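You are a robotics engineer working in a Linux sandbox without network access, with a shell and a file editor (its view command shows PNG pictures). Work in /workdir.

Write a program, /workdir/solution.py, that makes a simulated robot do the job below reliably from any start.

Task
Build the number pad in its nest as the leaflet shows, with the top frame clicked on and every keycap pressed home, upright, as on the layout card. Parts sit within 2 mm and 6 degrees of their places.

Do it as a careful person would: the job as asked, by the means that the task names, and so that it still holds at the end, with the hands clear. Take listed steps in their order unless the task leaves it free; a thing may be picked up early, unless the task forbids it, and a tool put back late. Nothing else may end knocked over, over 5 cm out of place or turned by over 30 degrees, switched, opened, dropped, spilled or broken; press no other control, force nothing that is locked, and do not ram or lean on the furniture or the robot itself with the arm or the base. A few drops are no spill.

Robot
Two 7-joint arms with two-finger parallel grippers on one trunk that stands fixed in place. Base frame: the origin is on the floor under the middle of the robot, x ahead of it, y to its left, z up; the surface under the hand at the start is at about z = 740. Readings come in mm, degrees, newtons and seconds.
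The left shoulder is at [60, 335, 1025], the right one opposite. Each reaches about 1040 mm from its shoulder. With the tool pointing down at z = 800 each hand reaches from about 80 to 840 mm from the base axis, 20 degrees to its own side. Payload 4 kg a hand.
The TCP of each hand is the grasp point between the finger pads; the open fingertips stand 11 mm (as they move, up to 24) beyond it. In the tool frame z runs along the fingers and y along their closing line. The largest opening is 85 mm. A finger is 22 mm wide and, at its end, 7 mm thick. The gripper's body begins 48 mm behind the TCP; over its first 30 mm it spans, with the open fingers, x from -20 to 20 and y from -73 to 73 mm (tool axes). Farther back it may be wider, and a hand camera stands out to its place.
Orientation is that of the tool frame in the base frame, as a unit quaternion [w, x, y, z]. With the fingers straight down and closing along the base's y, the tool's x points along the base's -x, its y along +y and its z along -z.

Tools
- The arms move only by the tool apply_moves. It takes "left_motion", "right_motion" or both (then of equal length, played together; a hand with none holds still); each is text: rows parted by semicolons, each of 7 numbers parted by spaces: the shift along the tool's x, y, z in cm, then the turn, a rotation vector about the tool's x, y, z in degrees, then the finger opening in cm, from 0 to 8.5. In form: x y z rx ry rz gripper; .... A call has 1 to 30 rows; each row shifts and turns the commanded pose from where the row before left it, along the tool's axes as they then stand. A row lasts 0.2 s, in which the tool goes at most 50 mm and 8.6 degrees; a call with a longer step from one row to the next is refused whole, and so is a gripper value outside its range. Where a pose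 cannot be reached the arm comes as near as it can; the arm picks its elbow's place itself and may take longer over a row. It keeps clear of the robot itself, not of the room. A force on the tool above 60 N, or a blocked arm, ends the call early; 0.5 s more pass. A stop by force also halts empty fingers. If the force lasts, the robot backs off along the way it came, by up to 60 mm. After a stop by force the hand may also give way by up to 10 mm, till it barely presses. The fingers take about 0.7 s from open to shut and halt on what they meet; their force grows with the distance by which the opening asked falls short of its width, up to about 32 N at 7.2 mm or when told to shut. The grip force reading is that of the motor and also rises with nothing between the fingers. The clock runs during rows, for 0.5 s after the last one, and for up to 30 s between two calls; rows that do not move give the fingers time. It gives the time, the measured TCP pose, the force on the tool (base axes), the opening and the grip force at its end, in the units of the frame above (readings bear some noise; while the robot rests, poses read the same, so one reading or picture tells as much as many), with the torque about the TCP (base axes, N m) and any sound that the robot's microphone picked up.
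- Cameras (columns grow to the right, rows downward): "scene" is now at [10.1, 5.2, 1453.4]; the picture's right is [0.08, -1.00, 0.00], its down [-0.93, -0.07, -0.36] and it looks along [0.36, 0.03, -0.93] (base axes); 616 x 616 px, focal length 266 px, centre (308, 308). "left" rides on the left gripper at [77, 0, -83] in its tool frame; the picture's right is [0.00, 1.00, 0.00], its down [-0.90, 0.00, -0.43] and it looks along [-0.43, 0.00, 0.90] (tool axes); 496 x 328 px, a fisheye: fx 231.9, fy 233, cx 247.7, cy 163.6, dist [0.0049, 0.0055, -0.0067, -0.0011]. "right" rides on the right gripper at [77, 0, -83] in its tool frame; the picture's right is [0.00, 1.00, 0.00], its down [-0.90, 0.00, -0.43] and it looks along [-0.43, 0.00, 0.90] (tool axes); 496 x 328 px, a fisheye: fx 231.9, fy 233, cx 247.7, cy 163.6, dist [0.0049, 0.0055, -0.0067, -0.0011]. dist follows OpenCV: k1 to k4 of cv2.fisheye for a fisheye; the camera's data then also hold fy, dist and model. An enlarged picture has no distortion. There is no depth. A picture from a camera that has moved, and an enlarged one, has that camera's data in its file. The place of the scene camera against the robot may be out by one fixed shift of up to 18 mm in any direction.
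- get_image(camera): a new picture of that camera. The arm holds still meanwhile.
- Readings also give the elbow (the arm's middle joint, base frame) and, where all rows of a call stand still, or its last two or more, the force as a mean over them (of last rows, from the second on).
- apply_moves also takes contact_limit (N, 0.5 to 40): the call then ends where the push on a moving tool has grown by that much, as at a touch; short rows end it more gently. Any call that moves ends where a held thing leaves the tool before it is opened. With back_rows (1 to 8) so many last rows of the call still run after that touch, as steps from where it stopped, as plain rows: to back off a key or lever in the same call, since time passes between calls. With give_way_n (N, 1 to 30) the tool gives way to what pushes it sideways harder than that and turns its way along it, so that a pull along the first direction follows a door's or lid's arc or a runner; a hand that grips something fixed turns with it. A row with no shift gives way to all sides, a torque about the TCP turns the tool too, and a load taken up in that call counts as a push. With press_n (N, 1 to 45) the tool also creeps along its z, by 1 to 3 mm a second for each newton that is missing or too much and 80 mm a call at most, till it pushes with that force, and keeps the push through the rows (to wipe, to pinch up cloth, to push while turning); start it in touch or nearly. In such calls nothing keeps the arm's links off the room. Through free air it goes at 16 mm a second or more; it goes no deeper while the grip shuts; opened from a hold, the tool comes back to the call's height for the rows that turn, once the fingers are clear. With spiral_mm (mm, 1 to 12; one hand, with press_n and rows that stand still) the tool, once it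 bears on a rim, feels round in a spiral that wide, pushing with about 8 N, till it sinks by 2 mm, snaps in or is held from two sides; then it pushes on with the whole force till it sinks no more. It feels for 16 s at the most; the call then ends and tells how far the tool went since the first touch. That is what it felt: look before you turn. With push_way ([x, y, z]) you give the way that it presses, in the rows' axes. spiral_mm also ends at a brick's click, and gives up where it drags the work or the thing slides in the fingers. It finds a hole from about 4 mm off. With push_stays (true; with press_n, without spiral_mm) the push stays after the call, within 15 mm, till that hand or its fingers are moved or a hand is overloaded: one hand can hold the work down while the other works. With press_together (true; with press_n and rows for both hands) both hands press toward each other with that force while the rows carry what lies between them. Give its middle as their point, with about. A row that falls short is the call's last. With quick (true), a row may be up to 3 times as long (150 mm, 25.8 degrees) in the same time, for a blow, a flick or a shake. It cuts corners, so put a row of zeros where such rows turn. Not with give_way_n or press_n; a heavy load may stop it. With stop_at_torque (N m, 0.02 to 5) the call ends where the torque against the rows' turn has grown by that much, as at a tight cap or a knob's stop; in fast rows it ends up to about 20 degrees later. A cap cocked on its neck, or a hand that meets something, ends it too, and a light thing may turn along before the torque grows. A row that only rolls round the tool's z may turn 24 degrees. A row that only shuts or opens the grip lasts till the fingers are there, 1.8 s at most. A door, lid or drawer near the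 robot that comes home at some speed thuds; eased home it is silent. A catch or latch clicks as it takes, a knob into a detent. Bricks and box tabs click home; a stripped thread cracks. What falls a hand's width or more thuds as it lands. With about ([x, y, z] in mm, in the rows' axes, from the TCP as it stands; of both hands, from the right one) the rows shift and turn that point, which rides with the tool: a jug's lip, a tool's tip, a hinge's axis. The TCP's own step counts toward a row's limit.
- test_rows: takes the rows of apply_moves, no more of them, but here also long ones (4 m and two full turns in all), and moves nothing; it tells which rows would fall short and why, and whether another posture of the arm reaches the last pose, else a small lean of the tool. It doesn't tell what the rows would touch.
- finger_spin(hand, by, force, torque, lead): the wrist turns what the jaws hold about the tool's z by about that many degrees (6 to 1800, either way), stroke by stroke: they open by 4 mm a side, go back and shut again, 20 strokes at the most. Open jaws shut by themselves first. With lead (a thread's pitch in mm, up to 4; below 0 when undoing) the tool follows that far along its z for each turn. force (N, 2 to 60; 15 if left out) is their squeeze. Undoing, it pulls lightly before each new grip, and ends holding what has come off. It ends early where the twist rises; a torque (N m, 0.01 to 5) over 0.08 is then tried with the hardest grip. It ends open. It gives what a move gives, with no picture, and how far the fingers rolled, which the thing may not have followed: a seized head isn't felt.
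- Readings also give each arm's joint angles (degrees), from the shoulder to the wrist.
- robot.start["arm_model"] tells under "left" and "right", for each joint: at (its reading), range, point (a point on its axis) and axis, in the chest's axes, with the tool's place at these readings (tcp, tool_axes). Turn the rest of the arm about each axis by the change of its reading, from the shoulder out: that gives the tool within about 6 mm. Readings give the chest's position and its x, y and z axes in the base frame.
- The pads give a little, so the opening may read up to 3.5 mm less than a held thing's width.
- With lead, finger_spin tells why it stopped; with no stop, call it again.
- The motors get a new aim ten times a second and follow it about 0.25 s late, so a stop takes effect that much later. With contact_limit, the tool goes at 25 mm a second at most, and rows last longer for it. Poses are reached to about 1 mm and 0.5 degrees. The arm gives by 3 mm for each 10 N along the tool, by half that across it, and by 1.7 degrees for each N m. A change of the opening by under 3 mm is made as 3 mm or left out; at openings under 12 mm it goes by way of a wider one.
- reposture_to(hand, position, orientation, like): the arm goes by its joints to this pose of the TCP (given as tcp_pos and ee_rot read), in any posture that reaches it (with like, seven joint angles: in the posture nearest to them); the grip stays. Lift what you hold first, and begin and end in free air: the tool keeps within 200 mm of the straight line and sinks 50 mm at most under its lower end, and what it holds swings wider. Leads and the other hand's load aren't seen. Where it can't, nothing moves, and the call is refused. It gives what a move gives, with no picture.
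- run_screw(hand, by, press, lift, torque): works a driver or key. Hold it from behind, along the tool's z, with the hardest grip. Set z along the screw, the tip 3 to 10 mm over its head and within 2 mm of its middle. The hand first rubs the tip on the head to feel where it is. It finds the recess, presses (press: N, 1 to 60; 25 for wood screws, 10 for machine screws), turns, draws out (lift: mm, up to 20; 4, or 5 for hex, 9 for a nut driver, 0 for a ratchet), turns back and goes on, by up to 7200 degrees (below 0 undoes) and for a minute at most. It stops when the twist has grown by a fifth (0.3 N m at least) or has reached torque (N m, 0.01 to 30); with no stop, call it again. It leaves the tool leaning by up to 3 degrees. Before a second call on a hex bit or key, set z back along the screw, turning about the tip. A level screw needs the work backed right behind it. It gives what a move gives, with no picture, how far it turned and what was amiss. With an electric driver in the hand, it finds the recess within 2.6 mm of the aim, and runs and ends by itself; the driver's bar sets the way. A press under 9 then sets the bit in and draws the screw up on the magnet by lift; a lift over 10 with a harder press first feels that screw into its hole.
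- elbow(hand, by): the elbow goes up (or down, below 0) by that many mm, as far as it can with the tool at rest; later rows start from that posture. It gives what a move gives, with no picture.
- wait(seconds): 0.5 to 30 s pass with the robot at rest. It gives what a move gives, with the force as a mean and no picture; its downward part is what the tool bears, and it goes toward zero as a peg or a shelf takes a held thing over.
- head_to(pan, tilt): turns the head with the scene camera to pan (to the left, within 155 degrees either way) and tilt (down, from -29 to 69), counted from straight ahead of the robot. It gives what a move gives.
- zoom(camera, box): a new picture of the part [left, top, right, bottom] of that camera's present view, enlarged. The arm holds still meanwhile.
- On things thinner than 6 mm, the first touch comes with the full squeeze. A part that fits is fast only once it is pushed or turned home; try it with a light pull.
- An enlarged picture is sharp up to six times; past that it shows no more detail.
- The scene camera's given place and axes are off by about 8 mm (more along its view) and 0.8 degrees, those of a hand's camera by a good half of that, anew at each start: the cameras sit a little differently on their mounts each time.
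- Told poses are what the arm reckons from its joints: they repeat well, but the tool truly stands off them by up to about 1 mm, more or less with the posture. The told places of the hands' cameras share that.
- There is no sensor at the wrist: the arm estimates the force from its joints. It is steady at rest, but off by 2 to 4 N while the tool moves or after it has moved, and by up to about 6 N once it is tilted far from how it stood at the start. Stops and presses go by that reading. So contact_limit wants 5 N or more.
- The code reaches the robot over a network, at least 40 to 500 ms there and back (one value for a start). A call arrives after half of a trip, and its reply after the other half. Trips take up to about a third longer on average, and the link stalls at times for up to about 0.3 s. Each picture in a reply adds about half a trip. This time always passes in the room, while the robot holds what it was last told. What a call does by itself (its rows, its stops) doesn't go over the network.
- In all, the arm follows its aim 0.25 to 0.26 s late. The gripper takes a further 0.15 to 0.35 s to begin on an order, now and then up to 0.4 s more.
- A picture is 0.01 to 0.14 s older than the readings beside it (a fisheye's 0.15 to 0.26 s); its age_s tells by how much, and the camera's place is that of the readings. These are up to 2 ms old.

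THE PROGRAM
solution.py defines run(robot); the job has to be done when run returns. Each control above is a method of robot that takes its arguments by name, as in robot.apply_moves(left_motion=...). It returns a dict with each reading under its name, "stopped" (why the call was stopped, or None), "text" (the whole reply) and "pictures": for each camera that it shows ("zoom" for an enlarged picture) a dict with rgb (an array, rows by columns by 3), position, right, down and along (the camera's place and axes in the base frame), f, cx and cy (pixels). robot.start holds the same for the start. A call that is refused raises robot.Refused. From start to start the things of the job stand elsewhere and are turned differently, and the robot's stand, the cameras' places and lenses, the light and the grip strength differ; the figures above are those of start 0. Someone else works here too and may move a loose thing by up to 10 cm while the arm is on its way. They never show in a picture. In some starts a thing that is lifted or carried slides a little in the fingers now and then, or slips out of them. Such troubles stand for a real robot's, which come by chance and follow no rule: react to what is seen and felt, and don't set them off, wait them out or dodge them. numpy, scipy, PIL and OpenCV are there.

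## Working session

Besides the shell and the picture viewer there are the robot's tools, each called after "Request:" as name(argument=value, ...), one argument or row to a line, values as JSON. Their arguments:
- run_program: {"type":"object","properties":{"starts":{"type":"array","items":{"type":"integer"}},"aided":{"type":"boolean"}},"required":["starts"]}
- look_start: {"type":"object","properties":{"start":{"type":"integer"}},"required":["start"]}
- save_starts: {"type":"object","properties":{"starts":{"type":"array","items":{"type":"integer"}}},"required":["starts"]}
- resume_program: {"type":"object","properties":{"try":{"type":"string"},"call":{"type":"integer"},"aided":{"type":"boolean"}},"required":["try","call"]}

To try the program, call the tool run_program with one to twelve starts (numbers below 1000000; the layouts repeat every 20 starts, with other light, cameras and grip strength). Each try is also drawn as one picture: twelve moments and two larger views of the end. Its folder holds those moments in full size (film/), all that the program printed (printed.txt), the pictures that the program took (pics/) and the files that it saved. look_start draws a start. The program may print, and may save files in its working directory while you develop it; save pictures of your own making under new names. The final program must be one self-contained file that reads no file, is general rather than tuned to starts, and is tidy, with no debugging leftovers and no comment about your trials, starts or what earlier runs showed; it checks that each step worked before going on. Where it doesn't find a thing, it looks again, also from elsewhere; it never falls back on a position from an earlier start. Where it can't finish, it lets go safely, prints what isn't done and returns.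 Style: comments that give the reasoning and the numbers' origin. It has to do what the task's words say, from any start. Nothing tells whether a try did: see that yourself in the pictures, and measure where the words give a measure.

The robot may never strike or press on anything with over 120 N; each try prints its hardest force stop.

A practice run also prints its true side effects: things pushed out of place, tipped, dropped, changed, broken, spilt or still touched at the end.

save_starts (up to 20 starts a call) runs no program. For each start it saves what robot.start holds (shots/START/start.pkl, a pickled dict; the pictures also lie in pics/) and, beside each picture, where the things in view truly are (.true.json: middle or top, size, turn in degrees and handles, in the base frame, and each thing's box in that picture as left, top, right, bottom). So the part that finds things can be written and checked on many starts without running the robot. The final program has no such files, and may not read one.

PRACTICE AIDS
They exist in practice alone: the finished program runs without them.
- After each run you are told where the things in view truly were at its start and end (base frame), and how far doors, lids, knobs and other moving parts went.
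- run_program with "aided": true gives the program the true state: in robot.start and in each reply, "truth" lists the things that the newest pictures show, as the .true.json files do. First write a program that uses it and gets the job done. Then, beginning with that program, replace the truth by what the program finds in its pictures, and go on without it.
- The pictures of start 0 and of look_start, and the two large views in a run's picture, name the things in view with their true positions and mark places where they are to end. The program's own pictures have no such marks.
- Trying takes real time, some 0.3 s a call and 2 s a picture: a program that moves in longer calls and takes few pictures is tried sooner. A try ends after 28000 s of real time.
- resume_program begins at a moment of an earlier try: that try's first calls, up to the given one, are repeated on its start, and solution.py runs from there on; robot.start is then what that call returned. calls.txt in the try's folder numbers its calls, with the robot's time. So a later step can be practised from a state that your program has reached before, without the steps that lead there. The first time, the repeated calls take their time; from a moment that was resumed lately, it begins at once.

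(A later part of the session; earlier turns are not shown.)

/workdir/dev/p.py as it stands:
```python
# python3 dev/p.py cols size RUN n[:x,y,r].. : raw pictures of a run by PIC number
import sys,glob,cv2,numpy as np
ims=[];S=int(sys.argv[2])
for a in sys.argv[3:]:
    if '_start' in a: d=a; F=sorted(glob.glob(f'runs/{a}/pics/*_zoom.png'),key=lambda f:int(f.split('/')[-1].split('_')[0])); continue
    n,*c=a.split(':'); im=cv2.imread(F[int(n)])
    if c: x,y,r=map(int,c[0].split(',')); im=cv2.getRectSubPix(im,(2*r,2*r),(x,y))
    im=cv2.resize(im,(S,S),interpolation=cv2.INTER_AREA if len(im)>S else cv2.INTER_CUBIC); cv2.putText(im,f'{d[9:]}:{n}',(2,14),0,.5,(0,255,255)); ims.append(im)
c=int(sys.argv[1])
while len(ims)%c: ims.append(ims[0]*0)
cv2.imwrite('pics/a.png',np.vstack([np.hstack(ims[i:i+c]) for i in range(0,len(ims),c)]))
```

Request:
run_program(
  starts=[42,49,52,53,54,57],
)

```text
start 42: the program ran to its end; ended at 773 s after 594 calls; force stops 0; side effects: none; picture: runs/018_start42/film.png
truly, at the start (base frame, mm): green membrane middle [500.0, 182.0, 757.0], turned -61.0 degrees; blue dome sheet middle [543.0, 105.0, 759.0], turned -61.0 degrees; top frame middle [458.0, 259.0, 761.0], turned -61.0 degrees; seven keycap middle [595.0, -235.0, 749.0], turned 36.0 degrees; eight keycap middle [587.0, -124.0, 749.0], turned -74.0 degrees; nine keycap middle [538.0, -176.0, 749.0], turned -139.0 degrees; four keycap middle [307.0, 5.0, 749.0], turned -175.0 degrees; five keycap middle [271.0, -218.0, 749.0], turned 96.0 degrees; six keycap middle [311.0, -261.0, 749.0], turned -4.0 degrees; one keycap middle [587.0, -382.0, 749.0], turned -100.0 degrees; two keycap middle [430.0, -190.0, 749.0], turned 19.0 degrees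; three keycap middle [380.0, -407.0, 749.0], turned 107.0 degrees; zero keycap middle [558.0, -335.0, 749.0], turned -141.0 degrees; delete keycap middle [554.0, -241.0, 749.0], turned -171.0 degrees; enter keycap middle [325.0, -187.0, 749.0], turned -27.0 degrees; key layout card middle [747.0, -348.0, 873.0], turned -69.0 degrees
truly, at the end (base frame, mm): green membrane middle [460.0, -75.0, 755.0], turned -90.0 degrees; blue dome sheet middle [460.0, -75.0, 758.0], turned -90.0 degrees; top frame middle [460.0, -75.0, 766.0], turned -90.0 degrees; seven keycap middle [481.0, -56.0, 772.0], turned -90.0 degrees; eight keycap middle [481.0, -75.0, 772.0], turned -89.0 degrees; nine keycap middle [481.0, -94.0, 772.0], turned -90.0 degrees; four keycap middle [462.0, -56.0, 772.0], turned -90.0 degrees; five keycap middle [462.0, -75.0, 772.0], turned -89.0 degrees; six keycap middle [462.0, -94.0, 772.0], turned -90.0 degrees; one keycap middle [443.0, -56.0, 772.0], turned -90.0 degrees; two keycap middle [443.0, -75.0, 772.0], turned -90.0 degrees; three keycap middle [443.0, -94.0, 772.0], turned -89.0 degrees; zero keycap middle [424.0, -56.0, 772.0], turned -90.0 degrees; delete keycap middle [424.0, -75.0, 772.0], turned -89.0 degrees; enter keycap middle [424.0, -94.0, 772.0], turned -90.0 degrees; yellow plug middle [403.0, 562.0, 746.0], turned -180.0 degrees
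key 6: the cap is not in the fingers
key ENT: not where it was
key ENT: not where it was
key ENT: not where it was
key ENT: not where it was
key ENT: not where it was
key ENT: not where it was
key ENT: not where it was
The number pad is built.

start 49: the program ran to its end; ended at 546 s after 347 calls; force stops 0; side effects: none; picture: runs/018_start49/film.png
truly, at the start (base frame, mm): green membrane middle [343.0, 176.0, 757.0], turned -71.0 degrees; blue dome sheet middle [371.0, 93.0, 759.0], turned -71.0 degrees; top frame middle [314.0, 259.0, 761.0], turned -71.0 degrees; seven keycap middle [348.0, -153.0, 749.0], turned 13.0 degrees; eight keycap middle [436.0, -401.0, 749.0], turned 78.0 degrees; nine keycap middle [545.0, 47.0, 749.0], turned -113.0 degrees; four keycap middle [476.0, 33.0, 749.0], turned -7.0 degrees; five keycap middle [283.0, -261.0, 749.0], turned 118.0 degrees; six keycap middle [347.0, -67.0, 749.0], turned 73.0 degrees; one keycap middle [597.0, -160.0, 749.0], turned 107.0 degrees; two keycap middle [578.0, -450.0, 749.0], turned -28.0 degrees; three keycap middle [291.0, -86.0, 749.0], turned -11.0 degrees; zero keycap middle [544.0, -184.0, 749.0], turned 33.0 degrees; delete keycap middle [572.0, -306.0, 749.0], turned 90.0 degrees; enter keycap middle [352.0, -376.0, 749.0], turned -58.0 degrees; leaflet middle [729.0, 91.0, 873.0], turned -89.0 degrees
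truly, at the end (base frame, mm): green membrane middle [460.0, -74.0, 755.0], turned -90.0 degrees; blue dome sheet middle [461.0, -74.0, 758.0], turned -91.0 degrees; top frame middle [460.0, -74.0, 766.0], turned -90.0 degrees; seven keycap middle [481.0, -55.0, 772.0], turned -91.0 degrees; eight keycap middle [481.0, -74.0, 772.0], turned -90.0 degrees; nine keycap middle [481.0, -93.0, 772.0], turned -90.0 degrees; four keycap middle [462.0, -55.0, 772.0], turned -90.0 degrees; five keycap middle [462.0, -74.0, 772.0], turned -89.0 degrees; six keycap middle [462.0, -93.0, 772.0], turned -90.0 degrees; one keycap middle [443.0, -55.0, 772.0], turned -89.0 degrees; two keycap middle [443.0, -74.0, 772.0], turned -90.0 degrees; three keycap middle [443.0, -93.0, 772.0], turned -90.0 degrees; zero keycap middle [424.0, -55.0, 772.0], turned -90.0 degrees; delete keycap middle [424.0, -74.0, 772.0], turned -90.0 degrees; enter keycap middle [424.0, -93.0, 772.0], turned -89.0 degrees; yellow plug middle [403.0, 562.0, 746.0], turned -180.0 degrees
the blue dome sheet: not seen in the fingers
The number pad is built.

start 52: the program ran to its end; ended at 523 s after 331 calls; force stops 0; side effects: none; picture: runs/018_start52/film.png
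truly, at the start (base frame, mm): green membrane middle [488.0, 312.0, 757.0], turned -105.0 degrees; blue dome sheet middle [466.0, 227.0, 759.0], turned -105.0 degrees; top frame middle [511.0, 397.0, 761.0], turned -105.0 degrees; seven keycap middle [638.0, -64.0, 749.0], turned 23.0 degrees; eight keycap middle [631.0, 75.0, 749.0], turned 168.0 degrees; nine keycap middle [383.0, 11.0, 749.0], turned -12.0 degrees; four keycap middle [603.0, -158.0, 749.0], turned 135.0 degrees; five keycap middle [560.0, -291.0, 749.0], turned 3.0 degrees; six keycap middle [391.0, -50.0, 749.0], turned -1.0 degrees; one keycap middle [605.0, 180.0, 749.0], turned -36.0 degrees; two keycap middle [587.0, -110.0, 749.0], turned 134.0 degrees; three keycap middle [498.0, -253.0, 749.0], turned 39.0 degrees; zero keycap middle [359.0, -116.0, 749.0], turned 24.0 degrees; delete keycap middle [333.0, -67.0, 749.0], turned -116.0 degrees; enter keycap middle [402.0, -257.0, 749.0], turned -102.0 degrees; parts rest middle [488.0, 312.0, 748.0], turned -105.0 degrees
truly, at the end (base frame, mm): green membrane middle [511.0, 75.0, 755.0], turned -90.0 degrees; blue dome sheet middle [511.0, 75.0, 758.0], turned -90.0 degrees; top frame middle [510.0, 75.0, 766.0], turned -90.0 degrees; seven keycap middle [531.0, 94.0, 772.0], turned -90.0 degrees; eight keycap middle [531.0, 75.0, 772.0], turned -90.0 degrees; nine keycap middle [531.0, 56.0, 772.0], turned -89.0 degrees; four keycap middle [512.0, 94.0, 772.0], turned -89.0 degrees; five keycap middle [512.0, 75.0, 772.0], turned -91.0 degrees; six keycap middle [512.0, 56.0, 772.0], turned -90.0 degrees; one keycap middle [493.0, 94.0, 772.0], turned -91.0 degrees; two keycap middle [493.0, 75.0, 772.0], turned -91.0 degrees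; three keycap middle [493.0, 56.0, 772.0], turned -91.0 degrees; zero keycap middle [474.0, 94.0, 772.0], turned -91.0 degrees; delete keycap middle [474.0, 75.0, 772.0], turned -90.0 degrees; enter keycap middle [474.0, 56.0, 772.0], turned -89.0 degrees; yellow connector box middle [390.0, -520.0, 748.0], turned -87.0 degrees
The number pad is built.

start 53: the program ran to its end; ended at 555 s after 327 calls; force stops 0; side effects: none; picture: runs/018_start53/film.png
truly, at the start (base frame, mm): green membrane middle [549.0, 235.0, 757.0], turned -59.0 degrees; blue dome sheet middle [594.0, 160.0, 759.0], turned -59.0 degrees; top frame middle [503.0, 311.0, 761.0], turned -59.0 degrees; seven keycap middle [609.0, -119.0, 749.0], turned -133.0 degrees; eight keycap middle [335.0, -17.0, 749.0], turned 42.0 degrees; nine keycap middle [622.0, -180.0, 749.0], turned 105.0 degrees; four keycap middle [384.0, -249.0, 749.0], turned -174.0 degrees; five keycap middle [386.0, -43.0, 749.0], turned 91.0 degrees; six keycap middle [673.0, -35.0, 749.0], turned 121.0 degrees; one keycap middle [626.0, -225.0, 749.0], turned -109.0 degrees; two keycap middle [359.0, 69.0, 749.0], turned 102.0 degrees; three keycap middle [462.0, -378.0, 749.0], turned -23.0 degrees; zero keycap middle [624.0, -265.0, 749.0], turned -78.0 degrees; delete keycap middle [446.0, 69.0, 749.0], turned -155.0 degrees; enter keycap middle [608.0, -314.0, 749.0], turned -117.0 degrees; bottom case middle [510.0, -25.0, 758.0], turned -90.0 degrees
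truly, at the end (base frame, mm): green membrane middle [511.0, -24.0, 755.0], turned -90.0 degrees; blue dome sheet middle [510.0, -25.0, 758.0], turned -90.0 degrees; top frame middle [511.0, -24.0, 766.0], turned -90.0 degrees; seven keycap middle [531.0, -5.0, 772.0], turned -91.0 degrees; eight keycap middle [531.0, -24.0, 772.0], turned -90.0 degrees; nine keycap middle [531.0, -43.0, 772.0], turned -90.0 degrees; four keycap middle [512.0, -5.0, 772.0], turned -89.0 degrees; five keycap middle [512.0, -24.0, 772.0], turned -90.0 degrees; six keycap middle [512.0, -43.0, 772.0], turned -91.0 degrees; one keycap middle [493.0, -5.0, 772.0], turned -90.0 degrees; two keycap middle [493.0, -24.0, 772.0], turned -90.0 degrees; three keycap middle [493.0, -43.0, 772.0], turned -89.0 degrees; zero keycap middle [474.0, -5.0, 772.0], turned -90.0 degrees; delete keycap middle [474.0, -24.0, 772.0], turned -91.0 degrees; enter keycap middle [474.0, -43.0, 772.0], turned -90.0 degrees; blue plug middle [359.0, 577.0, 746.0], turned -180.0 degrees
The number pad is built.

start 54: the program ran to its end; ended at 451 s after 326 calls; force stops 0; side effects: none; picture: runs/018_start54/film.png
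truly, at the start (base frame, mm): green membrane middle [471.0, 240.0, 757.0], turned -94.0 degrees; blue dome sheet middle [465.0, 152.0, 759.0], turned -94.0 degrees; top frame middle [477.0, 328.0, 761.0], turned -94.0 degrees; seven keycap middle [555.0, -196.0, 749.0], turned 99.0 degrees; eight keycap middle [323.0, -68.0, 749.0], turned -86.0 degrees; nine keycap middle [334.0, 62.0, 749.0], turned -55.0 degrees; four keycap middle [546.0, 46.0, 749.0], turned 160.0 degrees; five keycap middle [304.0, -118.0, 749.0], turned 51.0 degrees; six keycap middle [476.0, -356.0, 749.0], turned -54.0 degrees; one keycap middle [435.0, -132.0, 749.0], turned 135.0 degrees; two keycap middle [563.0, -5.0, 749.0], turned 105.0 degrees; three keycap middle [573.0, -94.0, 749.0], turned -11.0 degrees; zero keycap middle [516.0, -117.0, 749.0], turned 145.0 degrees; delete keycap middle [385.0, -119.0, 749.0], turned 24.0 degrees; enter keycap middle [314.0, -188.0, 749.0], turned -115.0 degrees; parts rest middle [471.0, 240.0, 748.0], turned -94.0 degrees
truly, at the end (base frame, mm): green membrane middle [460.0, -25.0, 755.0], turned -90.0 degrees; blue dome sheet middle [460.0, -25.0, 758.0], turned -90.0 degrees; top frame middle [460.0, -24.0, 766.0], turned -90.0 degrees; seven keycap middle [481.0, -5.0, 772.0], turned -91.0 degrees; eight keycap middle [481.0, -24.0, 772.0], turned -90.0 degrees; nine keycap middle [481.0, -43.0, 772.0], turned -90.0 degrees; four keycap middle [462.0, -5.0, 772.0], turned -90.0 degrees; five keycap middle [462.0, -24.0, 772.0], turned -89.0 degrees; six keycap middle [462.0, -43.0, 772.0], turned -90.0 degrees; one keycap middle [443.0, -5.0, 772.0], turned -91.0 degrees; two keycap middle [443.0, -24.0, 772.0], turned -89.0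 degrees; three keycap middle [443.0, -43.0, 772.0], turned -90.0 degrees; zero keycap middle [424.0, -5.0, 772.0], turned -89.0 degrees; delete keycap middle [424.0, -24.0, 772.0], turned -90.0 degrees; enter keycap middle [424.0, -43.0, 772.0], turned -90.0 degrees; blue plug middle [309.0, 577.0, 746.0], turned -180.0 degrees
The number pad is built.

start 57: the program ran to its end; ended at 542 s after 373 calls; force stops 0; side effects: none; picture: runs/018_start57/film.png
truly, at the start (base frame, mm): green membrane middle [483.0, 330.0, 757.0], turned -99.0 degrees; blue dome sheet middle [469.0, 243.0, 759.0], turned -99.0 degrees; top frame middle [496.0, 417.0, 761.0], turned -99.0 degrees; seven keycap middle [619.0, -87.0, 749.0], turned -153.0 degrees; eight keycap middle [620.0, -273.0, 749.0], turned 114.0 degrees; nine keycap middle [622.0, -3.0, 749.0], turned 104.0 degrees; four keycap middle [364.0, 102.0, 749.0], turned 94.0 degrees; five keycap middle [427.0, -27.0, 749.0], turned 151.0 degrees; six keycap middle [598.0, 47.0, 749.0], turned -139.0 degrees; one keycap middle [418.0, -204.0, 749.0], turned -101.0 degrees; two keycap middle [611.0, -142.0, 749.0], turned 123.0 degrees; three keycap middle [413.0, 149.0, 749.0], turned -131.0 degrees; zero keycap middle [556.0, -16.0, 749.0], turned -49.0 degrees; delete keycap middle [404.0, 22.0, 749.0], turned -59.0 degrees; enter keycap middle [584.0, 192.0, 749.0], turned 62.0 degrees; parts rest middle [483.0, 330.0, 748.0], turned -99.0 degrees
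truly, at the end (base frame, mm): green membrane middle [511.0, 76.0, 755.0], turned -90.0 degrees; blue dome sheet middle [510.0, 76.0, 758.0], turned -90.0 degrees; top frame middle [510.0, 76.0, 766.0], turned -90.0 degrees; seven keycap middle [531.0, 95.0, 772.0], turned -90.0 degrees; eight keycap middle [531.0, 76.0, 772.0], turned -90.0 degrees; nine keycap middle [487.0, -30.0, 749.0], turned -153.0 degrees; four keycap middle [364.0, 102.0, 749.0], turned 94.0 degrees; five keycap middle [427.0, -27.0, 749.0], turned 151.0 degrees; six keycap middle [598.0, 47.0, 749.0], turned -139.0 degrees; one keycap middle [418.0, -204.0, 749.0], turned -101.0 degrees; two keycap middle [611.0, -142.0, 749.0], turned 123.0 degrees; three keycap middle [413.0, 149.0, 749.0], turned -131.0 degrees; zero keycap middle [566.0, -28.0, 749.0], turned 131.0 degrees; delete keycap middle [404.0, 22.0, 749.0], turned -59.0 degrees; enter keycap middle [584.0, 192.0, 749.0], turned 62.0 degrees; yellow connector box middle [390.0, -520.0, 748.0], turned -87.0 degrees
key 9: the cap is not in the fingers
key 9: not where it was
key 9: not where it was
key 9: not where it was
key 9: not where it was
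key 9: not where it was
key 9: not where it was
key 9: not where it was
Stopped: gave up on key 9
Not done: 9, 4, 5, 6, 1, 2, 3, 0, DEL, ENT
```

```bash
cd /workdir; cat dev/lg.sh; grep -n "PRINT\|==" runs/018_start57/log.txt | head -40; W=220 dev/lg.sh 018_start57 195 290 | cut -c1-260 | head -120
```

```text
#!/bin/bash
# lg.sh RUN t0 t1 [grep-pattern]: compact log
awk -v a=$2 -v b=$3 '$1>=a && $1<=b' runs/$1/log.txt | grep -E "${4:-.}" | sed -E 's/q \[[^]]*\]//; s/; the commanded.*//; s/F \[[^]]*\]//; s/\[ +/[/g; s/ +/ /g; s/([0-9])\. /\1 /g; s/<[a-z_<>]*//; s/err \[[^]]*\]//; s/stopped in row//; s/the held thing //' | awk '/ PIC /{p=$3; next} {print $0 (p!=""?" #"p:""); p=""}' | cut -c1-${W:-170}
34:  47.2 == lay green membrane
60:  66.1 == lay blue dome sheet
87:  87.1 == lay top frame
120: 116.9 == fit_key 7
163: 154.5 == fit_key 8
191: 184.9 == fit_key 9
200: 196.0 PRINT key 9: the cap is not in the fingers
201: 196.0 == fit_key 9
219: 210.9 PRINT key 9: not where it was
220: 210.9 == fit_key 9
238: 224.0 PRINT key 9: not where it was
239: 224.0 == fit_key 9
257: 236.9 PRINT key 9: not where it was
258: 236.9 == fit_key 9
276: 249.9 PRINT key 9: not where it was
277: 249.9 == fit_key 9
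295: 263.2 PRINT key 9: not where it was
296: 263.2 == fit_key 9
314: 276.6 PRINT key 9: not where it was
315: 276.6 == fit_key 9
346: 306.9 == fit_key 9
350: 311.2 PRINT key 9: not where it was
351: 311.2 == fit_key 9
369: 324.2 PRINT key 9: not where it was
370: 324.2 == fit_key 9
388: 337.2 PRINT key 9: not where it was
389: 337.2 == fit_key 9
407: 349.9 PRINT key 9: not where it was
408: 349.9 == fit_key 9
426: 364.1 PRINT key 9: not where it was
427: 364.1 == fit_key 9
445: 377.1 PRINT key 9: not where it was
446: 377.1 == fit_key 9
477: 406.3 == fit_key 9
481: 410.6 PRINT key 9: not where it was
482: 410.6 == fit_key 9
498: 424.4 PRINT key 9: not where it was
499: 424.4 == fit_key 9
515: 438.0 PRINT key 9: not where it was
516: 438.0 == fit_key 9
 196.0 r move [622.7 -1.7 826.7] yaw 104  open 13.9/0N 
 196.0 r rise [622.7 -1.7 826.7] yaw 104  open 13.9/0N 
 196.0 PRINT key 9: the cap is not in the fingers
 196.0 == fit_key 9
 202.1 r park [399.7 -450.4 1000 ] yaw -45  open 13.9/0N 
 202.1 CAPS 1.0s 4 w 0 1.22 [363.2 101 -0 ]; 3 w 0 1.22 [411.4 147.6 -0 ] #35
 202.1 CAPS 0.8s 6 w 0 1.21 [599 47.5 0 ]; ENT g 0 1.06 [583.1 192.8 -0 ] #36
 202.1 CAPS 0.8s 5 w 0 1.21 [427.4 -27 -0 ]; DEL r 0 1.15 [403.6 21.8 -0 ]; None w 180 0.61 [560.2 -15.4 0 ]; None w None 0.04 [499.7 97.3 30.1] #37
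 202.1 CAPS 0.7s 6 w 0 1.22 [599 47.5 0 ]; 0 w 0 1.21 [556.5 -15.3 -0 ]; 2 w 0 1.19 [613.2 -140.8 0 ]; None w 97 0.86 [628 -20.4 -0 ] #38
 202.1 CAPS 0.2s 1 w 0 1.21 [419 -203.5 -0 ] #39
 202.1 CAPS 0.2s None w 180 0.61 [617.8 -142.3 -0 ] #40
 210.9 l go [499.3 97.5 824.8] yaw 1  open 36.0/0N 
 210.9 CAPS 0.1s  #41
 210.9 PRINT key 9: not where it was
 210.9 == fit_key 9
 214.1 l park [399.6 449.8 1000.6] yaw 45  open 36.0/0N 
 214.1 CAPS 1.1s 4 w 0 1.22 [363.2 101 -0 ]; 3 w 0 1.22 [411.4 147.6 -0 ] #43
 214.1 CAPS 0.7s 6 w 0 1.21 [599 47.5 0 ]; ENT g 0 1.07 [583 192.8 -0 ] #44
 214.1 CAPS 0.8s 5 w 0 1.21 [427.4 -27 -0 ]; DEL r 0 1.15 [403.6 21.8 -0 ]; None w 180 0.62 [560.2 -15.4 0 ]; None w None 0.04 [499.8 97.3 30.1] #45
 214.1 CAPS 0.7s 6 w 0 1.22 [599 47.5 -0 ]; 0 w 0 1.20 [556.5 -15.3 -0 ]; 2 w 0 1.19 [613.2 -140.8 0 ]; None w 97 0.86 [628 -20.3 -0 ] #46
 214.1 CAPS 0.2s 1 w 0 1.21 [419 -203.5 -0 ] #47
 214.1 CAPS 0.2s None w 180 0.61 [617.8 -142.3 -0 ] #48
 224.0 r go [499.2 97.3 826.4] yaw -44  open 36.0/0N 
 224.0 CAPS 0.0s  #49
 224.0 PRINT key 9: not where it was
 224.0 == fit_key 9
 227.9 r park [399.8 -450.8 999.7] yaw -45  open 36.0/0N 
 227.9 CAPS 1.1s 4 w 0 1.22 [363.2 101 -0 ]; 3 w 0 1.22 [411.4 147.6 -0 ] #51
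 227.9 CAPS 0.8s 6 w 0 1.21 [599 47.5 0 ]; ENT g 0 1.07 [583.1 192.8 -0 ] #52
 227.9 CAPS 0.8s 5 w 0 1.21 [427.4 -27 -0 ]; DEL r 0 1.15 [403.6 21.8 -0 ]; None w 180 0.62 [560.2 -15.4 0 ]; None w None 0.05 [499.8 97.3 30.1] #53
 227.9 CAPS 0.7s 6 w 0 1.22 [599.1 47.5 0 ]; 0 w 0 1.21 [556.5 -15.3 0 ]; 2 w 0 1.19 [613.2 -140.8 0 ]; None w 97 0.84 [628 -20.4 -0 ] #54
 227.9 CAPS 0.2s 1 w 0 1.21 [419 -203.5 -0 ] #55
 227.9 CAPS 0.2s None w 180 0.61 [617.8 -142.3 -0 ] #56
 236.9 l go [499.4 97.7 824.6] yaw 45  open 36.0/0N 
 236.9 CAPS 0.1s  #57
 236.9 PRINT key 9: not where it was
 236.9 == fit_key 9
 240.1 l park [400.5 450.3 1000 ] yaw 45  open 36.0/0N 
 240.1 CAPS 1.1s 4 w 0 1.22 [363.2 101 -0 ]; 3 w 0 1.22 [411.3 147.6 -0 ] #59
 240.1 CAPS 0.8s 6 w 0 1.21 [599 47.5 0 ]; ENT g 0 1.06 [583.1 192.8 -0 ] #60
 240.1 CAPS 0.8s 5 w 0 1.21 [427.4 -27 -0 ]; DEL r 0 1.15 [403.6 21.8 -0 ]; None w 180 0.62 [560.2 -15.4 0 ]; None w None 0.05 [499.8 97.3 30 ] #61
 240.1 CAPS 0.7s 6 w 0 1.22 [599 47.5 0 ]; 0 w 0 1.21 [556.5 -15.3 0 ]; 2 w 0 1.19 [613.2 -140.8 0 ]; None w 97 0.86 [628 -20.4 -0 ] #62
 240.1 CAPS 0.2s 1 w 0 1.21 [419 -203.5 -0 ] #63
 240.1 CAPS 0.2s None w 180 0.62 [617.8 -142.3 -0 ] #64
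 249.9 r go [499.7 97.1 826.1] yaw 0  open 36.0/0N 
 249.9 CAPS 0.1s  #65
 249.9 PRINT key 9: not where it was
 249.9 == fit_key 9
 253.7 r park [400.1 -450.4 1000.4] yaw -45  open 36.0/0N 
 253.7 CAPS 1.1s 4 w 0 1.22 [363.2 101.1 -0 ]; 3 w 0 1.22 [411.4 147.6 -0 ] #67
 253.7 CAPS 0.8s 6 w 0 1.21 [599 47.5 0 ]; ENT g 0 1.06 [583.1 192.7 -0 ] #68
 253.7 CAPS 0.8s 5 w 0 1.21 [427.4 -27 -0 ]; DEL r 0 1.15 [403.6 21.8 -0 ]; None w 180 0.61 [560.2 -15.4 0 ]; None w None 0.05 [499.8 97.3 30.1] #69
 253.7 CAPS 0.7s 6 w 0 1.22 [599 47.5 -0 ]; 0 w 0 1.21 [556.5 -15.2 -0 ]; 2 w 0 1.19 [613.2 -140.8 0 ]; None w 97 0.86 [628 -20.4 -0 ] #70
 253.7 CAPS 0.2s 1 w 0 1.21 [419 -203.5 -0 ] #71
 253.7 CAPS 0.2s None w 180 0.61 [617.8 -142.3 -0 ] #72
 263.2 l go [499.1 97.3 825.9] yaw -45  open 36.0/0N 
 263.2 CAPS 0.1s  #73
 263.2 PRINT key 9: not where it was
 263.2 == fit_key 9
 266.7 l park [399.8 450.5 999.7] yaw 45  open 36.0/0N 
 266.7 CAPS 1.0s 4 w 0 1.22 [363.2 101 -0 ]; 3 w 0 1.22 [411.4 147.6 -0 ] #75
 266.7 CAPS 0.7s 6 w 0 1.22 [599 47.6 0 ]; ENT g 0 1.08 [583 192.8 -0 ] #76
 266.7 CAPS 0.7s 5 w 0 1.21 [427.4 -27 -0 ]; DEL r 0 1.15 [403.6 21.8 -0 ]; None w 180 0.62 [560.2 -15.4 0 ]; None w None 0.05 [499.8 97.3 30.1] #77
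 266.7 CAPS 0.7s 6 w 0 1.22 [599.1 47.5 0 ]; 0 w 0 1.20 [556.5 -15.3 -0 ]; 2 w 0 1.19 [613.2 -140.8 0 ]; None w 97 0.86 [628 -20.4 -0 ] #78
 266.7 CAPS 0.2s 1 w 0 1.21 [419 -203.5 -0 ] #79
 266.7 CAPS 0.2s None w 180 0.63 [617.8 -142.3 -0 ] #80
 276.6 r go [499.9 97.4 825.8] yaw -90  open 36.0/0N 
 276.6 CAPS 0.2s  #81
 276.6 PRINT key 9: not where it was
 276.6 == fit_key 9
 280.7 r park [400.8 -450.7 1000.7] yaw -45  open 36.0/0N 
 280.7 CAPS 1.0s 4 w 0 1.22 [363.2 101 -0 ]; 3 w 0 1.22 [411.4 147.6 -0 ] #83
 280.7 CAPS 0.8s 6 w 0 1.21 [599 47.5 0 ]; ENT g 0 1.07 [583.1 192.8 -0 ] #84
 280.7 CAPS 0.8s 5 w 0 1.21 [427.4 -27 -0 ]; DEL r 0 1.15 [403.6 21.8 -0 ]; None w 180 0.63 [560.2 -15.4 0 ]; None w None 0.03 [499.8 97.4 30.1] #85
 280.7 CAPS 0.7s 6 w 0 1.22 [599 47.5 0 ]; 0 w 0 1.21 [556.5 -15.3 -0 ]; 2 w 0 1.19 [613.2 -140.8 0 ]; None w 97 0.85 [628.1 -20.4 -0 ] #86
 280.7 CAPS 0.2s 1 w 0 1.21 [419 -203.5 -0 ] #87
 280.7 CAPS 0.2s None w 180 0.62 [617.8 -142.3 -0 ] #88
 290.0 l go [627.6 -20.4 825.3] yaw 103  open 29.9/0N 
 290.0 CAPS 0.1s None w 97 0.85 [625.9 -20.8 -0 ] #89
```

```bash
cd /workdir; W=220 dev/lg.sh 018_start57 289 545 "CAPS|PRINT|==|go|lower" | grep -v "CAPS.*4 w 0\|CAPS.*ENT g\|CAPS.*1 w 0" | cut -c1-200 | head -70; python3 dev/p.py 3 520 018_start57 37 41 49
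```

```text
 290.0 l go [627.6 -20.4 825.3] yaw 103  open 29.9/0N 
 290.0 CAPS 0.1s None w 97 0.85 [625.9 -20.8 -0 ]
 291.6 l go [626.3 -20.4 793.8] yaw 101  open 29.9/0N 
 293.4 l lower [625.6 -20.6 775.2] yaw 101  open 29.9/0N 
 299.6 l go [363.5 -8.5 778.5] yaw 85  open 18.0/5N 
 301.4 l lower [363.5 -8.7 768.7] yaw 85  open 18.0/5N 
 306.9 l go [362.3 -28.9 826 ] yaw 85  open 30.3/0N 
 306.9 CAPS 0.1s None w 48 1.23 [361.6 -27.8 -0 ]
 306.9 == fit_key 9
 311.2 l go [500.1 96.9 825.3] yaw -0  open 36.4/0N 
 311.2 CAPS 0.1s 
 311.2 PRINT key 9: not where it was
 311.2 == fit_key 9
 314.2 CAPS 0.9s 5 w 0 1.21 [427.4 -27 -0 ]; None w 48 1.17 [361.4 -28.7 -0 ]; DEL r 0 1.15 [403.6 21.8 -0 ]; None w 180 0.62 [560.2 -15.4 0 ]; None w None 0.04 [499.8 97.4 30.1]
 314.2 CAPS 0.6s 6 w 0 1.22 [599 47.5 0 ]; 0 w 0 1.20 [556.5 -15.3 -0 ]; 2 w 0 1.19 [613.2 -140.8 0 ]
 314.2 CAPS 0.2s None w 180 0.61 [617.8 -142.3 -0 ]
 324.2 r go [499.1 97.4 825.5] yaw -44  open 36.0/0N 
 324.2 CAPS 0.0s 
 324.2 PRINT key 9: not where it was
 324.2 == fit_key 9
 328.1 CAPS 0.9s 5 w 0 1.21 [427.4 -27 -0 ]; None w 48 1.17 [361.4 -28.7 -0 ]; DEL r 0 1.15 [403.6 21.8 -0 ]; None w 180 0.62 [560.2 -15.4 0 ]; None w None 0.04 [499.8 97.4 30.1]
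 328.1 CAPS 0.6s 6 w 0 1.22 [599 47.5 0 ]; 0 w 0 1.20 [556.5 -15.3 -0 ]; 2 w 0 1.19 [613.2 -140.8 0 ]
 328.1 CAPS 0.2s None w 180 0.63 [617.8 -142.3 -0 ]
 337.2 l go [500.1 97.7 824.9] yaw 45  open 36.4/0N 
 337.2 CAPS 0.2s 
 337.2 PRINT key 9: not where it was
 337.2 == fit_key 9
 340.3 CAPS 0.9s 5 w 0 1.21 [427.4 -27 -0 ]; None w 48 1.17 [361.4 -28.7 -0 ]; DEL r 0 1.15 [403.6 21.8 -0 ]; None w 180 0.63 [560.2 -15.4 0 ]; None w None 0.04 [499.8 97.3 30 ]
 340.3 CAPS 0.6s 6 w 0 1.22 [599.1 47.5 0 ]; 0 w 0 1.20 [556.5 -15.3 0 ]; 2 w 0 1.19 [613.2 -140.8 0 ]
 340.3 CAPS 0.2s None w 180 0.61 [617.8 -142.3 -0 ]
 349.9 r go [499.1 97.4 824.8] yaw 0  open 36.0/0N 
 349.9 CAPS 0.1s 
 349.9 PRINT key 9: not where it was
 349.9 == fit_key 9
 353.9 CAPS 0.9s 5 w 0 1.22 [427.4 -27 -0 ]; None w 48 1.17 [361.4 -28.7 -0 ]; DEL r 0 1.15 [403.6 21.8 -0 ]; None w 180 0.63 [560.2 -15.4 0 ]; None w None 0.05 [499.9 97.4 29.9]
 353.9 CAPS 0.5s 6 w 0 1.22 [599.1 47.5 0 ]; 0 w 0 1.20 [556.5 -15.3 -0 ]; 2 w 0 1.19 [613.2 -140.8 0 ]
 353.9 CAPS 0.2s None w 180 0.61 [617.8 -142.3 -0 ]
 364.1 r go [499.5 97.2 825.4] yaw -45  open 36.0/0N 
 364.1 CAPS 0.0s 
 364.1 PRINT key 9: not where it was
 364.1 == fit_key 9
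 368.0 CAPS 1.0s 5 w 0 1.21 [427.4 -27 -0 ]; None w 48 1.17 [361.4 -28.7 -0 ]; DEL r 0 1.15 [403.6 21.8 -0 ]; None w 180 0.63 [560.2 -15.4 0 ]; None w None 0.05 [499.8 97.3 30 ]
 368.0 CAPS 0.6s 6 w 0 1.22 [599.1 47.5 -0 ]; 0 w 0 1.20 [556.5 -15.2 -0 ]; 2 w 0 1.19 [613.2 -140.8 -0 ]
 368.0 CAPS 0.2s None w 180 0.61 [617.8 -142.3 -0 ]
 377.1 l go [500.3 97.5 825.3] yaw 91  open 36.4/0N 
 377.1 CAPS 0.3s 
 377.1 PRINT key 9: not where it was
 377.1 == fit_key 9
 380.3 CAPS 1.0s 5 w 0 1.21 [427.4 -27 -0 ]; None w 48 1.17 [361.4 -28.7 -0 ]; DEL r 0 1.15 [403.6 21.8 -0 ]; None w 180 0.62 [560.2 -15.4 0 ]; None w None 0.04 [499.8 97.3 30 ]
 380.3 CAPS 0.6s 6 w 0 1.22 [599 47.5 -0 ]; 0 w 0 1.21 [556.5 -15.3 0 ]; 2 w 0 1.19 [613.2 -140.8 -0 ]
 380.3 CAPS 0.2s None w 180 0.62 [617.8 -142.3 -0 ]
 389.9 l go [361.1 -28.3 824.8] yaw 87  open 30.3/0N 
 389.9 CAPS 0.1s None w 48 1.24 [361.8 -28.2 -0 ]
 391.2 l go [361.9 -27.6 792.9] yaw 88  open 30.3/0N 
 393.1 l lower [362 -27.8 774.3] yaw 88  open 30.3/0N 
 399.0 l go [399.9 -66.7 778.5] yaw 84  open 18.0/6N 
 400.9 l lower [399.7 -66.9 768.2] yaw 84  open 18.0/7N 
 406.3 l go [398.1 -85.4 825.7] yaw 84  open 30.3/0N 
 406.3 CAPS 0.2s 9 w 0 1.22 [397.7 -84.2 -0 ]
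 406.3 == fit_key 9
 410.6 l go [499.6 97.5 825.5] yaw 0  open 36.4/0N 
 410.6 CAPS 0.1s 
 410.6 PRINT key 9: not where it was
 410.6 == fit_key 9
 414.4 CAPS 1.0s 9 w 0 1.22 [397.9 -84.8 -0 ]; 5 w 0 1.21 [427.4 -27 -0 ]; DEL r 0 1.15 [403.6 21.8 -0 ]; None w 180 0.62 [560.2 -15.3 0 ]; None w None 0.05 [499.8 97.4 30 ]
 414.4 CAPS 0.6s 6 w 0 1.22 [599.1 47.5 -0 ]; 0 w 0 1.20 [556.5 -15.3 -0 ]; 2 w 0 1.19 [613.2 -140.8 0 ]
 424.4 r go [499.4 97.7 825.2] yaw -45  open 36.0/0N 
 424.4 CAPS 0.0s 
 424.4 PRINT key 9: not where it was
 424.4 == fit_key 9
```

View /workdir/pics/a.png

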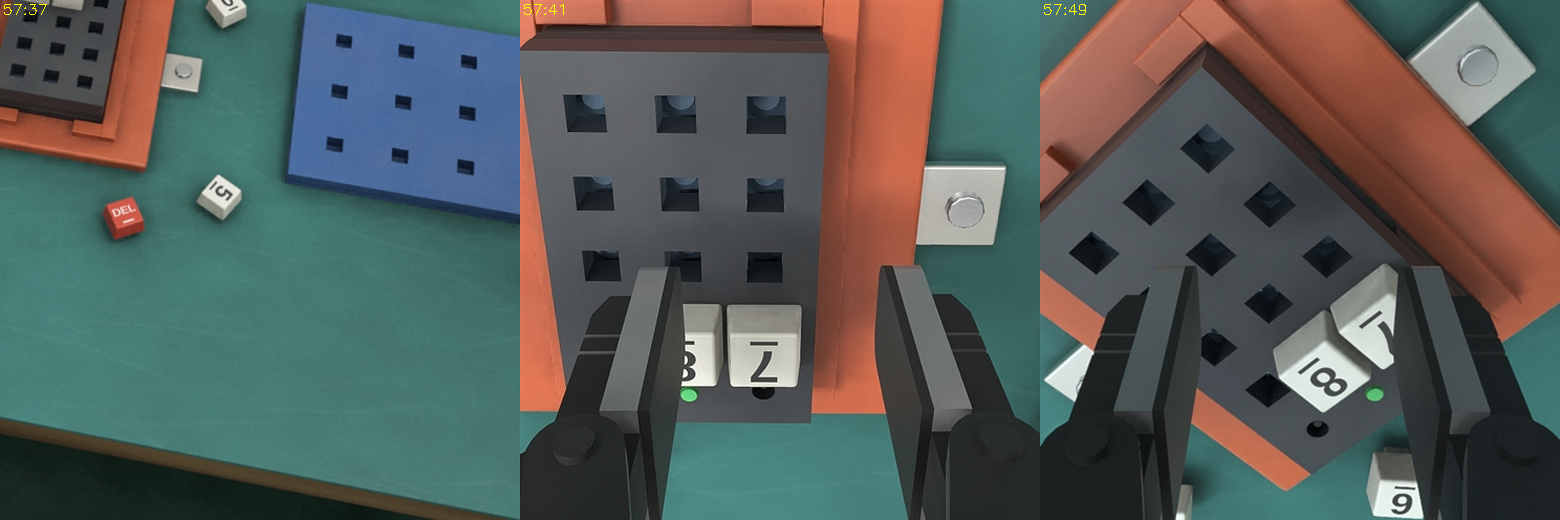

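```bash
cd /workdir; grep -n "PRINT" runs/018_start42/log.txt | head -40; t=$(grep -m1 "key ENT: not where" runs/018_start42/log.txt | awk '{print int($1)}'); W=220 dev/lg.sh 018_start42 $((t-22)) $((t+150)) "CAPS|PRINT|==|go|lower" | cut -c1-200 | head -70
```

```text
287: 271.9 PRINT key 6: the cap is not in the fingers
551: 519.0 PRINT key ENT: not where it was
570: 527.8 PRINT key ENT: not where it was
589: 537.7 PRINT key ENT: not where it was
608: 547.3 PRINT key ENT: not where it was
627: 556.7 PRINT key ENT: not where it was
646: 566.7 PRINT key ENT: not where it was
665: 576.1 PRINT key ENT: not where it was
702: 609.9 PRINT key ENT: not where it was
721: 620.3 PRINT key ENT: not where it was
740: 631.0 PRINT key ENT: not where it was
759: 641.2 PRINT key ENT: not where it was
778: 651.6 PRINT key ENT: not where it was
797: 661.7 PRINT key ENT: not where it was
834: 700.5 PRINT key ENT: not where it was
843: 708.4 PRINT key ENT: not where it was
852: 715.9 PRINT key ENT: not where it was
861: 723.8 PRINT key ENT: not where it was
870: 731.4 PRINT key ENT: not where it was
879: 738.8 PRINT key ENT: not where it was
916: 772.7 PRINT The number pad is built.
 497.3 r lower [554.3 -240.8 777.2] yaw -80  open 30.0/0N 
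 504.0 r go [423 -75 814.9] yaw 0  open 16.0/6N 
 505.1 r go [424.2 -74.5 809.5] yaw 0  open 16.0/6N 
 507.0 r lower [424.3 -74.6 804.5] yaw 0  open 16.0/6N 
 511.6 r go [423.6 -74.2 835 ] yaw -0  open 0.0/29N 
 512.6 r go [423.1 -75 808.1] yaw -0  open 0.0/29N 
 516.7 == fit_key ENT
 519.0 r go [323.5 -185.9 825.6] yaw -26  open 30.0/0N 
 519.0 CAPS 0.0s 
 519.0 PRINT key ENT: not where it was
 519.0 == fit_key ENT
 521.2 CAPS 0.7s None g 97 0.76 [341.5 -87.1 -0 ]; None w None 0.07 [413.9 -96.2 30.1]
 521.2 CAPS 0.8s 
 521.2 CAPS 0.2s None g 97 0.78 [341.5 -87 -0 ]
 521.2 CAPS 0.2s 
 521.2 CAPS 0.1s 
 521.2 CAPS 0.2s 
 527.8 r go [413.7 -95.9 825.6] yaw 45  open 35.9/0N 
 527.8 CAPS 0.0s 
 527.8 PRINT key ENT: not where it was
 527.8 == fit_key ENT
 531.1 CAPS 0.7s None g 97 0.78 [341.5 -87.2 -0 ]; None w None 0.08 [413.9 -96.3 30.1]
 531.1 CAPS 0.8s 
 531.1 CAPS 0.1s None g 97 0.77 [341.5 -87.1 -0 ]
 531.1 CAPS 0.2s 
 531.1 CAPS 0.1s 
 531.1 CAPS 0.2s 
 537.7 l go [412.1 -95.8 824.3] yaw 45  open 35.9/0N 
 537.7 CAPS 0.0s 
 537.7 PRINT key ENT: not where it was
 537.7 == fit_key ENT
 541.1 CAPS 0.7s None g 97 0.76 [341.4 -87.2 -0 ]; None w None 0.00 [410 -98.1 30 ]
 541.1 CAPS 0.8s 
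 541.1 CAPS 0.2s None g 97 0.78 [341.5 -87 -0 ]
 541.1 CAPS 0.2s 
 541.1 CAPS 0.1s 
 541.1 CAPS 0.2s 
 547.3 r go [409.1 -97.6 826.1] yaw -90  open 35.9/0N 
 547.3 CAPS 0.0s 
 547.3 PRINT key ENT: not where it was
 547.3 == fit_key ENT
 550.0 CAPS 0.7s None g 97 0.78 [341.4 -87.1 -0 ]; None w None 0.06 [413.9 -96.4 30.2]
 550.0 CAPS 0.9s 
 550.0 CAPS 0.2s None g 97 0.77 [341.5 -87.1 -0 ]
 550.0 CAPS 0.2s 
 550.0 CAPS 0.1s 
 550.0 CAPS 0.2s 
 556.7 l go [413.3 -97.2 823.7] yaw -0  open 35.9/0N 
 556.7 CAPS 0.0s 
 556.7 PRINT key ENT: not where it was
 556.7 == fit_key ENT
 560.1 CAPS 0.7s None g 97 0.77 [341.4 -87.2 -0 ]; None w None 0.00 [410 -98.1 30 ]
 560.1 CAPS 1.0s 
 560.1 CAPS 0.2s None g 97 0.77 [341.5 -87.1 -0 ]
 560.1 CAPS 0.2s 
 560.1 CAPS 0.1s 
 560.1 CAPS 0.2s 
 566.7 r go [410.1 -97.5 825.8] yaw -90  open 35.9/0N 
 566.7 CAPS 0.0s 
 566.7 PRINT key ENT: not where it was
 566.7 == fit_key ENT
 569.6 CAPS 0.7s None g 97 0.78 [341.5 -87.2 -0 ]; None w None 0.00 [410 -98.1 30 ]
 569.6 CAPS 0.8s 
 569.6 CAPS 0.2s None g 97 0.77 [341.5 -87 -0 ]
 569.6 CAPS 0.2s 
 569.6 CAPS 0.1s 
 569.6 CAPS 0.2s 
 576.1 l go [410 -98.3 824.9] yaw 45  open 35.9/0N 
 576.1 CAPS 0.0s 
 576.1 PRINT key ENT: not where it was
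```

```bash
cd /workdir; W=220 dev/lg.sh 018_start49 60 130 | cut -c1-200 | head -70; cat dev/o2.py
```

```text
 62.4 l go [460.8 -74.8 794.6] yaw 0  open 57.0/6N 
 62.4 FIT fit_layer 0.90 [460.53 -74.6 777.57 0.31 -0.13 0.18] d [-0.01 0.24 1.02 -0.39 0.02 0.04] #10
 62.4 FIT refit_nest 0.88 [460.23 -74.37 739.57 -0 -0.06 0.12] d [0.33 0.44 -0.43 -0 -0.06 0 ]
 64.0 l go [460.9 -74.7 787.1] yaw 0  open 57.0/6N 
 66.3 l lower [460.4 -74.7 774.9] yaw 0  open 57.0/7N 
 67.6 l set_grip [461.2 -75 774.9] yaw 0 open 66.6/0N 
 68.8 l rise [460.9 -74.4 825.8] yaw 0  open 66.6/0N 
 70.1 l go [460.1 -74.7 826.6] yaw 0  open 69.1/0N 
 70.1 FIT fit_layer 0.88 [460.71 -75.35 754.61 0.01 -0.27 0.06] d [0.81 0.46 -0.39 0.01 -0.27 -0.06] #11
 70.1 FIT fit_layer 0.42 [460.4 -75.86 757.9 -2.15 -7.54 -1.59] d [1.5 -0.06 -3.1 -2.04 -0.54 -1.83]
 70.1 FIT fit_layer 0.43 [459.09 -76.25 759.85 -2.13 -6.92 -1.54] d [1.19 -0.44 -4.15 -2.07 -2.92 -1.73]
 70.1 RET lay True 
 70.1 == lay blue dome sheet
 74.1 l park [400.4 450.6 1000.1] yaw 45  open 69.1/0N 
 74.1 FIT fit_layer 1.00 [370.56 92.23 756.09 0 -0 19.16] d [0.66 0.04 -0.91 0 -0 -0.84] #12
 78.0 l go [370.5 91.7 825.8] yaw 19  open 69.1/0N 
 78.0 FIT fit_layer 1.00 [371.79 93.37 756.49 0.06 0.09 19.13] d [0.23 0.14 0.4 0.04 0.1 -0.03] #13
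 78.0 FIT fit_layer 0.60 [367.28 91.77 758.64 0.73 -4.64 19.07] d [3.72 1.55 -3.45 -0.81 2.18 -0.08]
 78.0 FIT fit_layer 0.58 [367.27 91.73 758.73 0.66 -4.55 19.04] d [3.71 2.5 -6.36 0.09 -0.57 -0.11]
 79.4 l go [371.9 93.5 786.9] yaw 19  open 69.1/0N 
 81.2 l lower [371.9 93.5 772.4] yaw 19  open 69.1/0N 
 82.5 l set_grip [371.9 93.6 772.3] yaw 19 open 56.3/5N 
 83.6 l go [372.1 93.7 794.2] yaw 19  open 57.0/6N 
 87.0 l move [460.1 -74.9 793.9] yaw 0  open 54.4/0N 
 87.0 l go [460.1 -74.9 793.9] yaw 0  open 54.4/0N 
 87.0 FIT fit_layer 0.55 [454.38 -79.48 775.32 0.2 3.31 0.36] d [5.59 -4.32 2.77 -0.34 3.37 -0.25] #14
 87.0 FIT refit_nest 0.86 [460.3 -74.82 739.63 -0.01 -0.03 0.14] d [0.4 -0.01 -0.37 -0.01 -0.03 0.02]
 88.6 l go [465.2 -70.6 788.6] yaw -0  open 54.4/0N 
 91.2 l lower [465.5 -70.8 779.2] yaw -0  open 54.4/0N  8 (left hand): TOUCH
 92.6 l go [459.8 -74.4 793.5] yaw 0  open 54.4/0N 
 92.6 FIT fit_layer 0.45 [454.33 -70.89 774.98 -0.1 3.13 0.04] d [-0.27 8.12 -0.11 0.32 -0.18 0.65] #15
 92.6 PRINT the blue dome sheet: not seen in the fingers
 94.3 l set_grip [459.8 -74.2 793.4] yaw 0 open 66.6/0N 
 95.2 l rise [459.4 -73.6 826 ] yaw 0  open 66.6/0N 
 96.6 l go [460.7 -74.7 825.5] yaw 0  open 69.1/0N 
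 96.6 FIT fit_layer 0.89 [461.67 -75.2 754.22 0.15 -0.02 -0.47] d [0.77 -0.4 -1.78 0.15 -0.02 -0.58] #16
 96.6 FIT fit_layer 0.57 [461.76 -75.09 756.87 1.48 -5.13 -0.1 ] d [0.86 -0.28 -5.13 1.48 1.87 -0.12]
 96.6 FIT fit_layer 0.50 [460.24 -73.69 763.56 -0.27 -1.77 -0.45] d [1.34 -0.88 -1.44 -0.26 2.23 -0.57]
 96.6 RET lay True 
 96.6 == lay top frame
 101.2 l park [399.5 450.2 999.6] yaw 45  open 69.1/0N 
 101.2 FIT fit_layer 1.00 [311.42 257.33 757.44 0 -0 19.35] d [1.52 -1.36 0.44 0 -0 -0.65] #17
 105.3 l go [311.4 257.4 825.8] yaw 19  open 75.2/0N 
 105.3 FIT fit_layer 1.00 [313.48 258.92 757.23 0.03 0.27 19.09] d [0.06 -0.42 -0.21 -0.01 0.27 -0.26] #18
 105.3 FIT fit_layer 0.40 [333.25 265.73 760.14 1.42 -7.96 19.06] d [1.83 0.4 -3.3 0.42 -0.96 -0.25]
 105.3 FIT fit_layer 0.41 [332.87 265.47 760.73 1.01 -7.44 18.91] d [3.45 1.14 -5.71 0.92 -3.35 -0.42]
 106.8 l go [313 259.4 790.6] yaw 19  open 75.2/0N 
 108.5 l lower [313.3 259.2 776.9] yaw 19  open 75.2/0N 
 109.8 l set_grip [313.7 259.1 777.3] yaw 19 open 62.7/25N 
 111.0 l go [313.4 259.1 798 ] yaw 19  open 62.7/26N 
 113.9 l go [460.1 -74.3 798.2] yaw 0  open 62.7/26N 
 113.9 FIT fit_layer 0.94 [460.84 -74.79 778.39 -0.56 -0.17 0.29] d [-0.84 -0.27 -0.25 0.3 0.05 0.03] #19
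 113.9 FIT refit_nest 0.94 [460.31 -75.02 739.8 -0.01 -0.01 0.1 ] d [0.41 -0.21 -0.2 -0.01 -0.01 -0.01]
 115.5 l go [459.8 -74.4 790.4] yaw 0  open 62.7/26N 
 117.4 l lower [460.2 -74.9 782.6] yaw 0  open 62.7/26N 
 118.7 l set_grip [460.1 -74.8 781.3] yaw 0 open 72.0/0N 
 119.7 l rise [459.7 -74.6 825.6] yaw 0  open 72.0/0N 
 121.1 l go [459.8 -74.7 825.5] yaw 0  open 74.9/0N 
 121.1 FIT fit_layer 0.92 [460.41 -75.19 762.53 0.06 0.25 0.3 ] d [-0.49 -0.38 1.53 0.06 0.25 0.19] #20
 121.1 FIT fit_layer 0.92 [460.35 -75.19 762.63 0.05 0.28 0.3 ] d [-0.55 0.62 -4.37 0.02 7.28 0.19]
 121.1 FIT fit_layer 0.92 [460.29 -75.19 762.73 0.04 0.35 0.3 ] d [1.39 0.62 -7.27 0.03 4.35 0.19]
 123.5 l set_grip [459.8 -74.7 825.6] yaw 0 open 0.0/26N 
 124.5 l go [460.7 -75.3 797.8] yaw 0  open 0.0/27N 
 127.2 l press [460.6 -75.6 793.6] yaw 0 open 0.0/23N heard: snap
 128.1 l press [459.6 -73.8 793.9] yaw 0  open 0.0/25N 
 129.1 l rise [459.9 -73.6 825.3] yaw 0  open 0.0/27N 
 129.1 RET press True 
 129.1 RET lay True 
 129.1 == fit_key 7
# offline access to runs with the light recording (>=014) 
exec(open('dev/o.py').read())
def recs(d):
    R={}; F=sorted(glob.glob(f'runs/{d}/pics/*_zoom.png'),key=lambda f:int(f.split('/')[-1].split('_')[0]))
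    with open(f'runs/{d}/rec.pkl','rb') as f:
        while True:
            try: r=pickle.load(f)
            except Exception: break
            if 'fit' in r: R[r['n']]['fits'].append(r['fit']); R[r['n']]['clear']=r['clear']
            else: R[r['n']]=dict(r,fits=[],file=F[r['n']] if r['n']<len(F) else None)
    return [R[k] for k in sorted(R)]
def recpic(r,masked=True):
    p=Picture.__new__(Picture); p.rgb=np.array(Image.open(r['file']).convert('RGB')).astype(np.float32); p.camera,p.f,p.centre=r['camera'],r['f'],r['centre']; p.tints={}
    p.clear=np.unpackbits(r['clear'])[:p.rgb.shape[0]*p.rgb.shape[1]].reshape(p.rgb.shape[:2]) if masked and 'clear' in r else np.pad(np.ones(np.array(p.rgb.shape[:2])-8,np.uint8),4); return p
def recshape(f):
    s=Shape.__new__(Shape); s.spacing,s.solids,s.marks=f[:3]; return s
def show(cs,t): return '; '.join('%s %s %s %.2f %s'%(c.name,c.tint[0],c.tilt,c.score,np.r_[c.middle[:2],c.level-t].round(1)) for c in cs)
```

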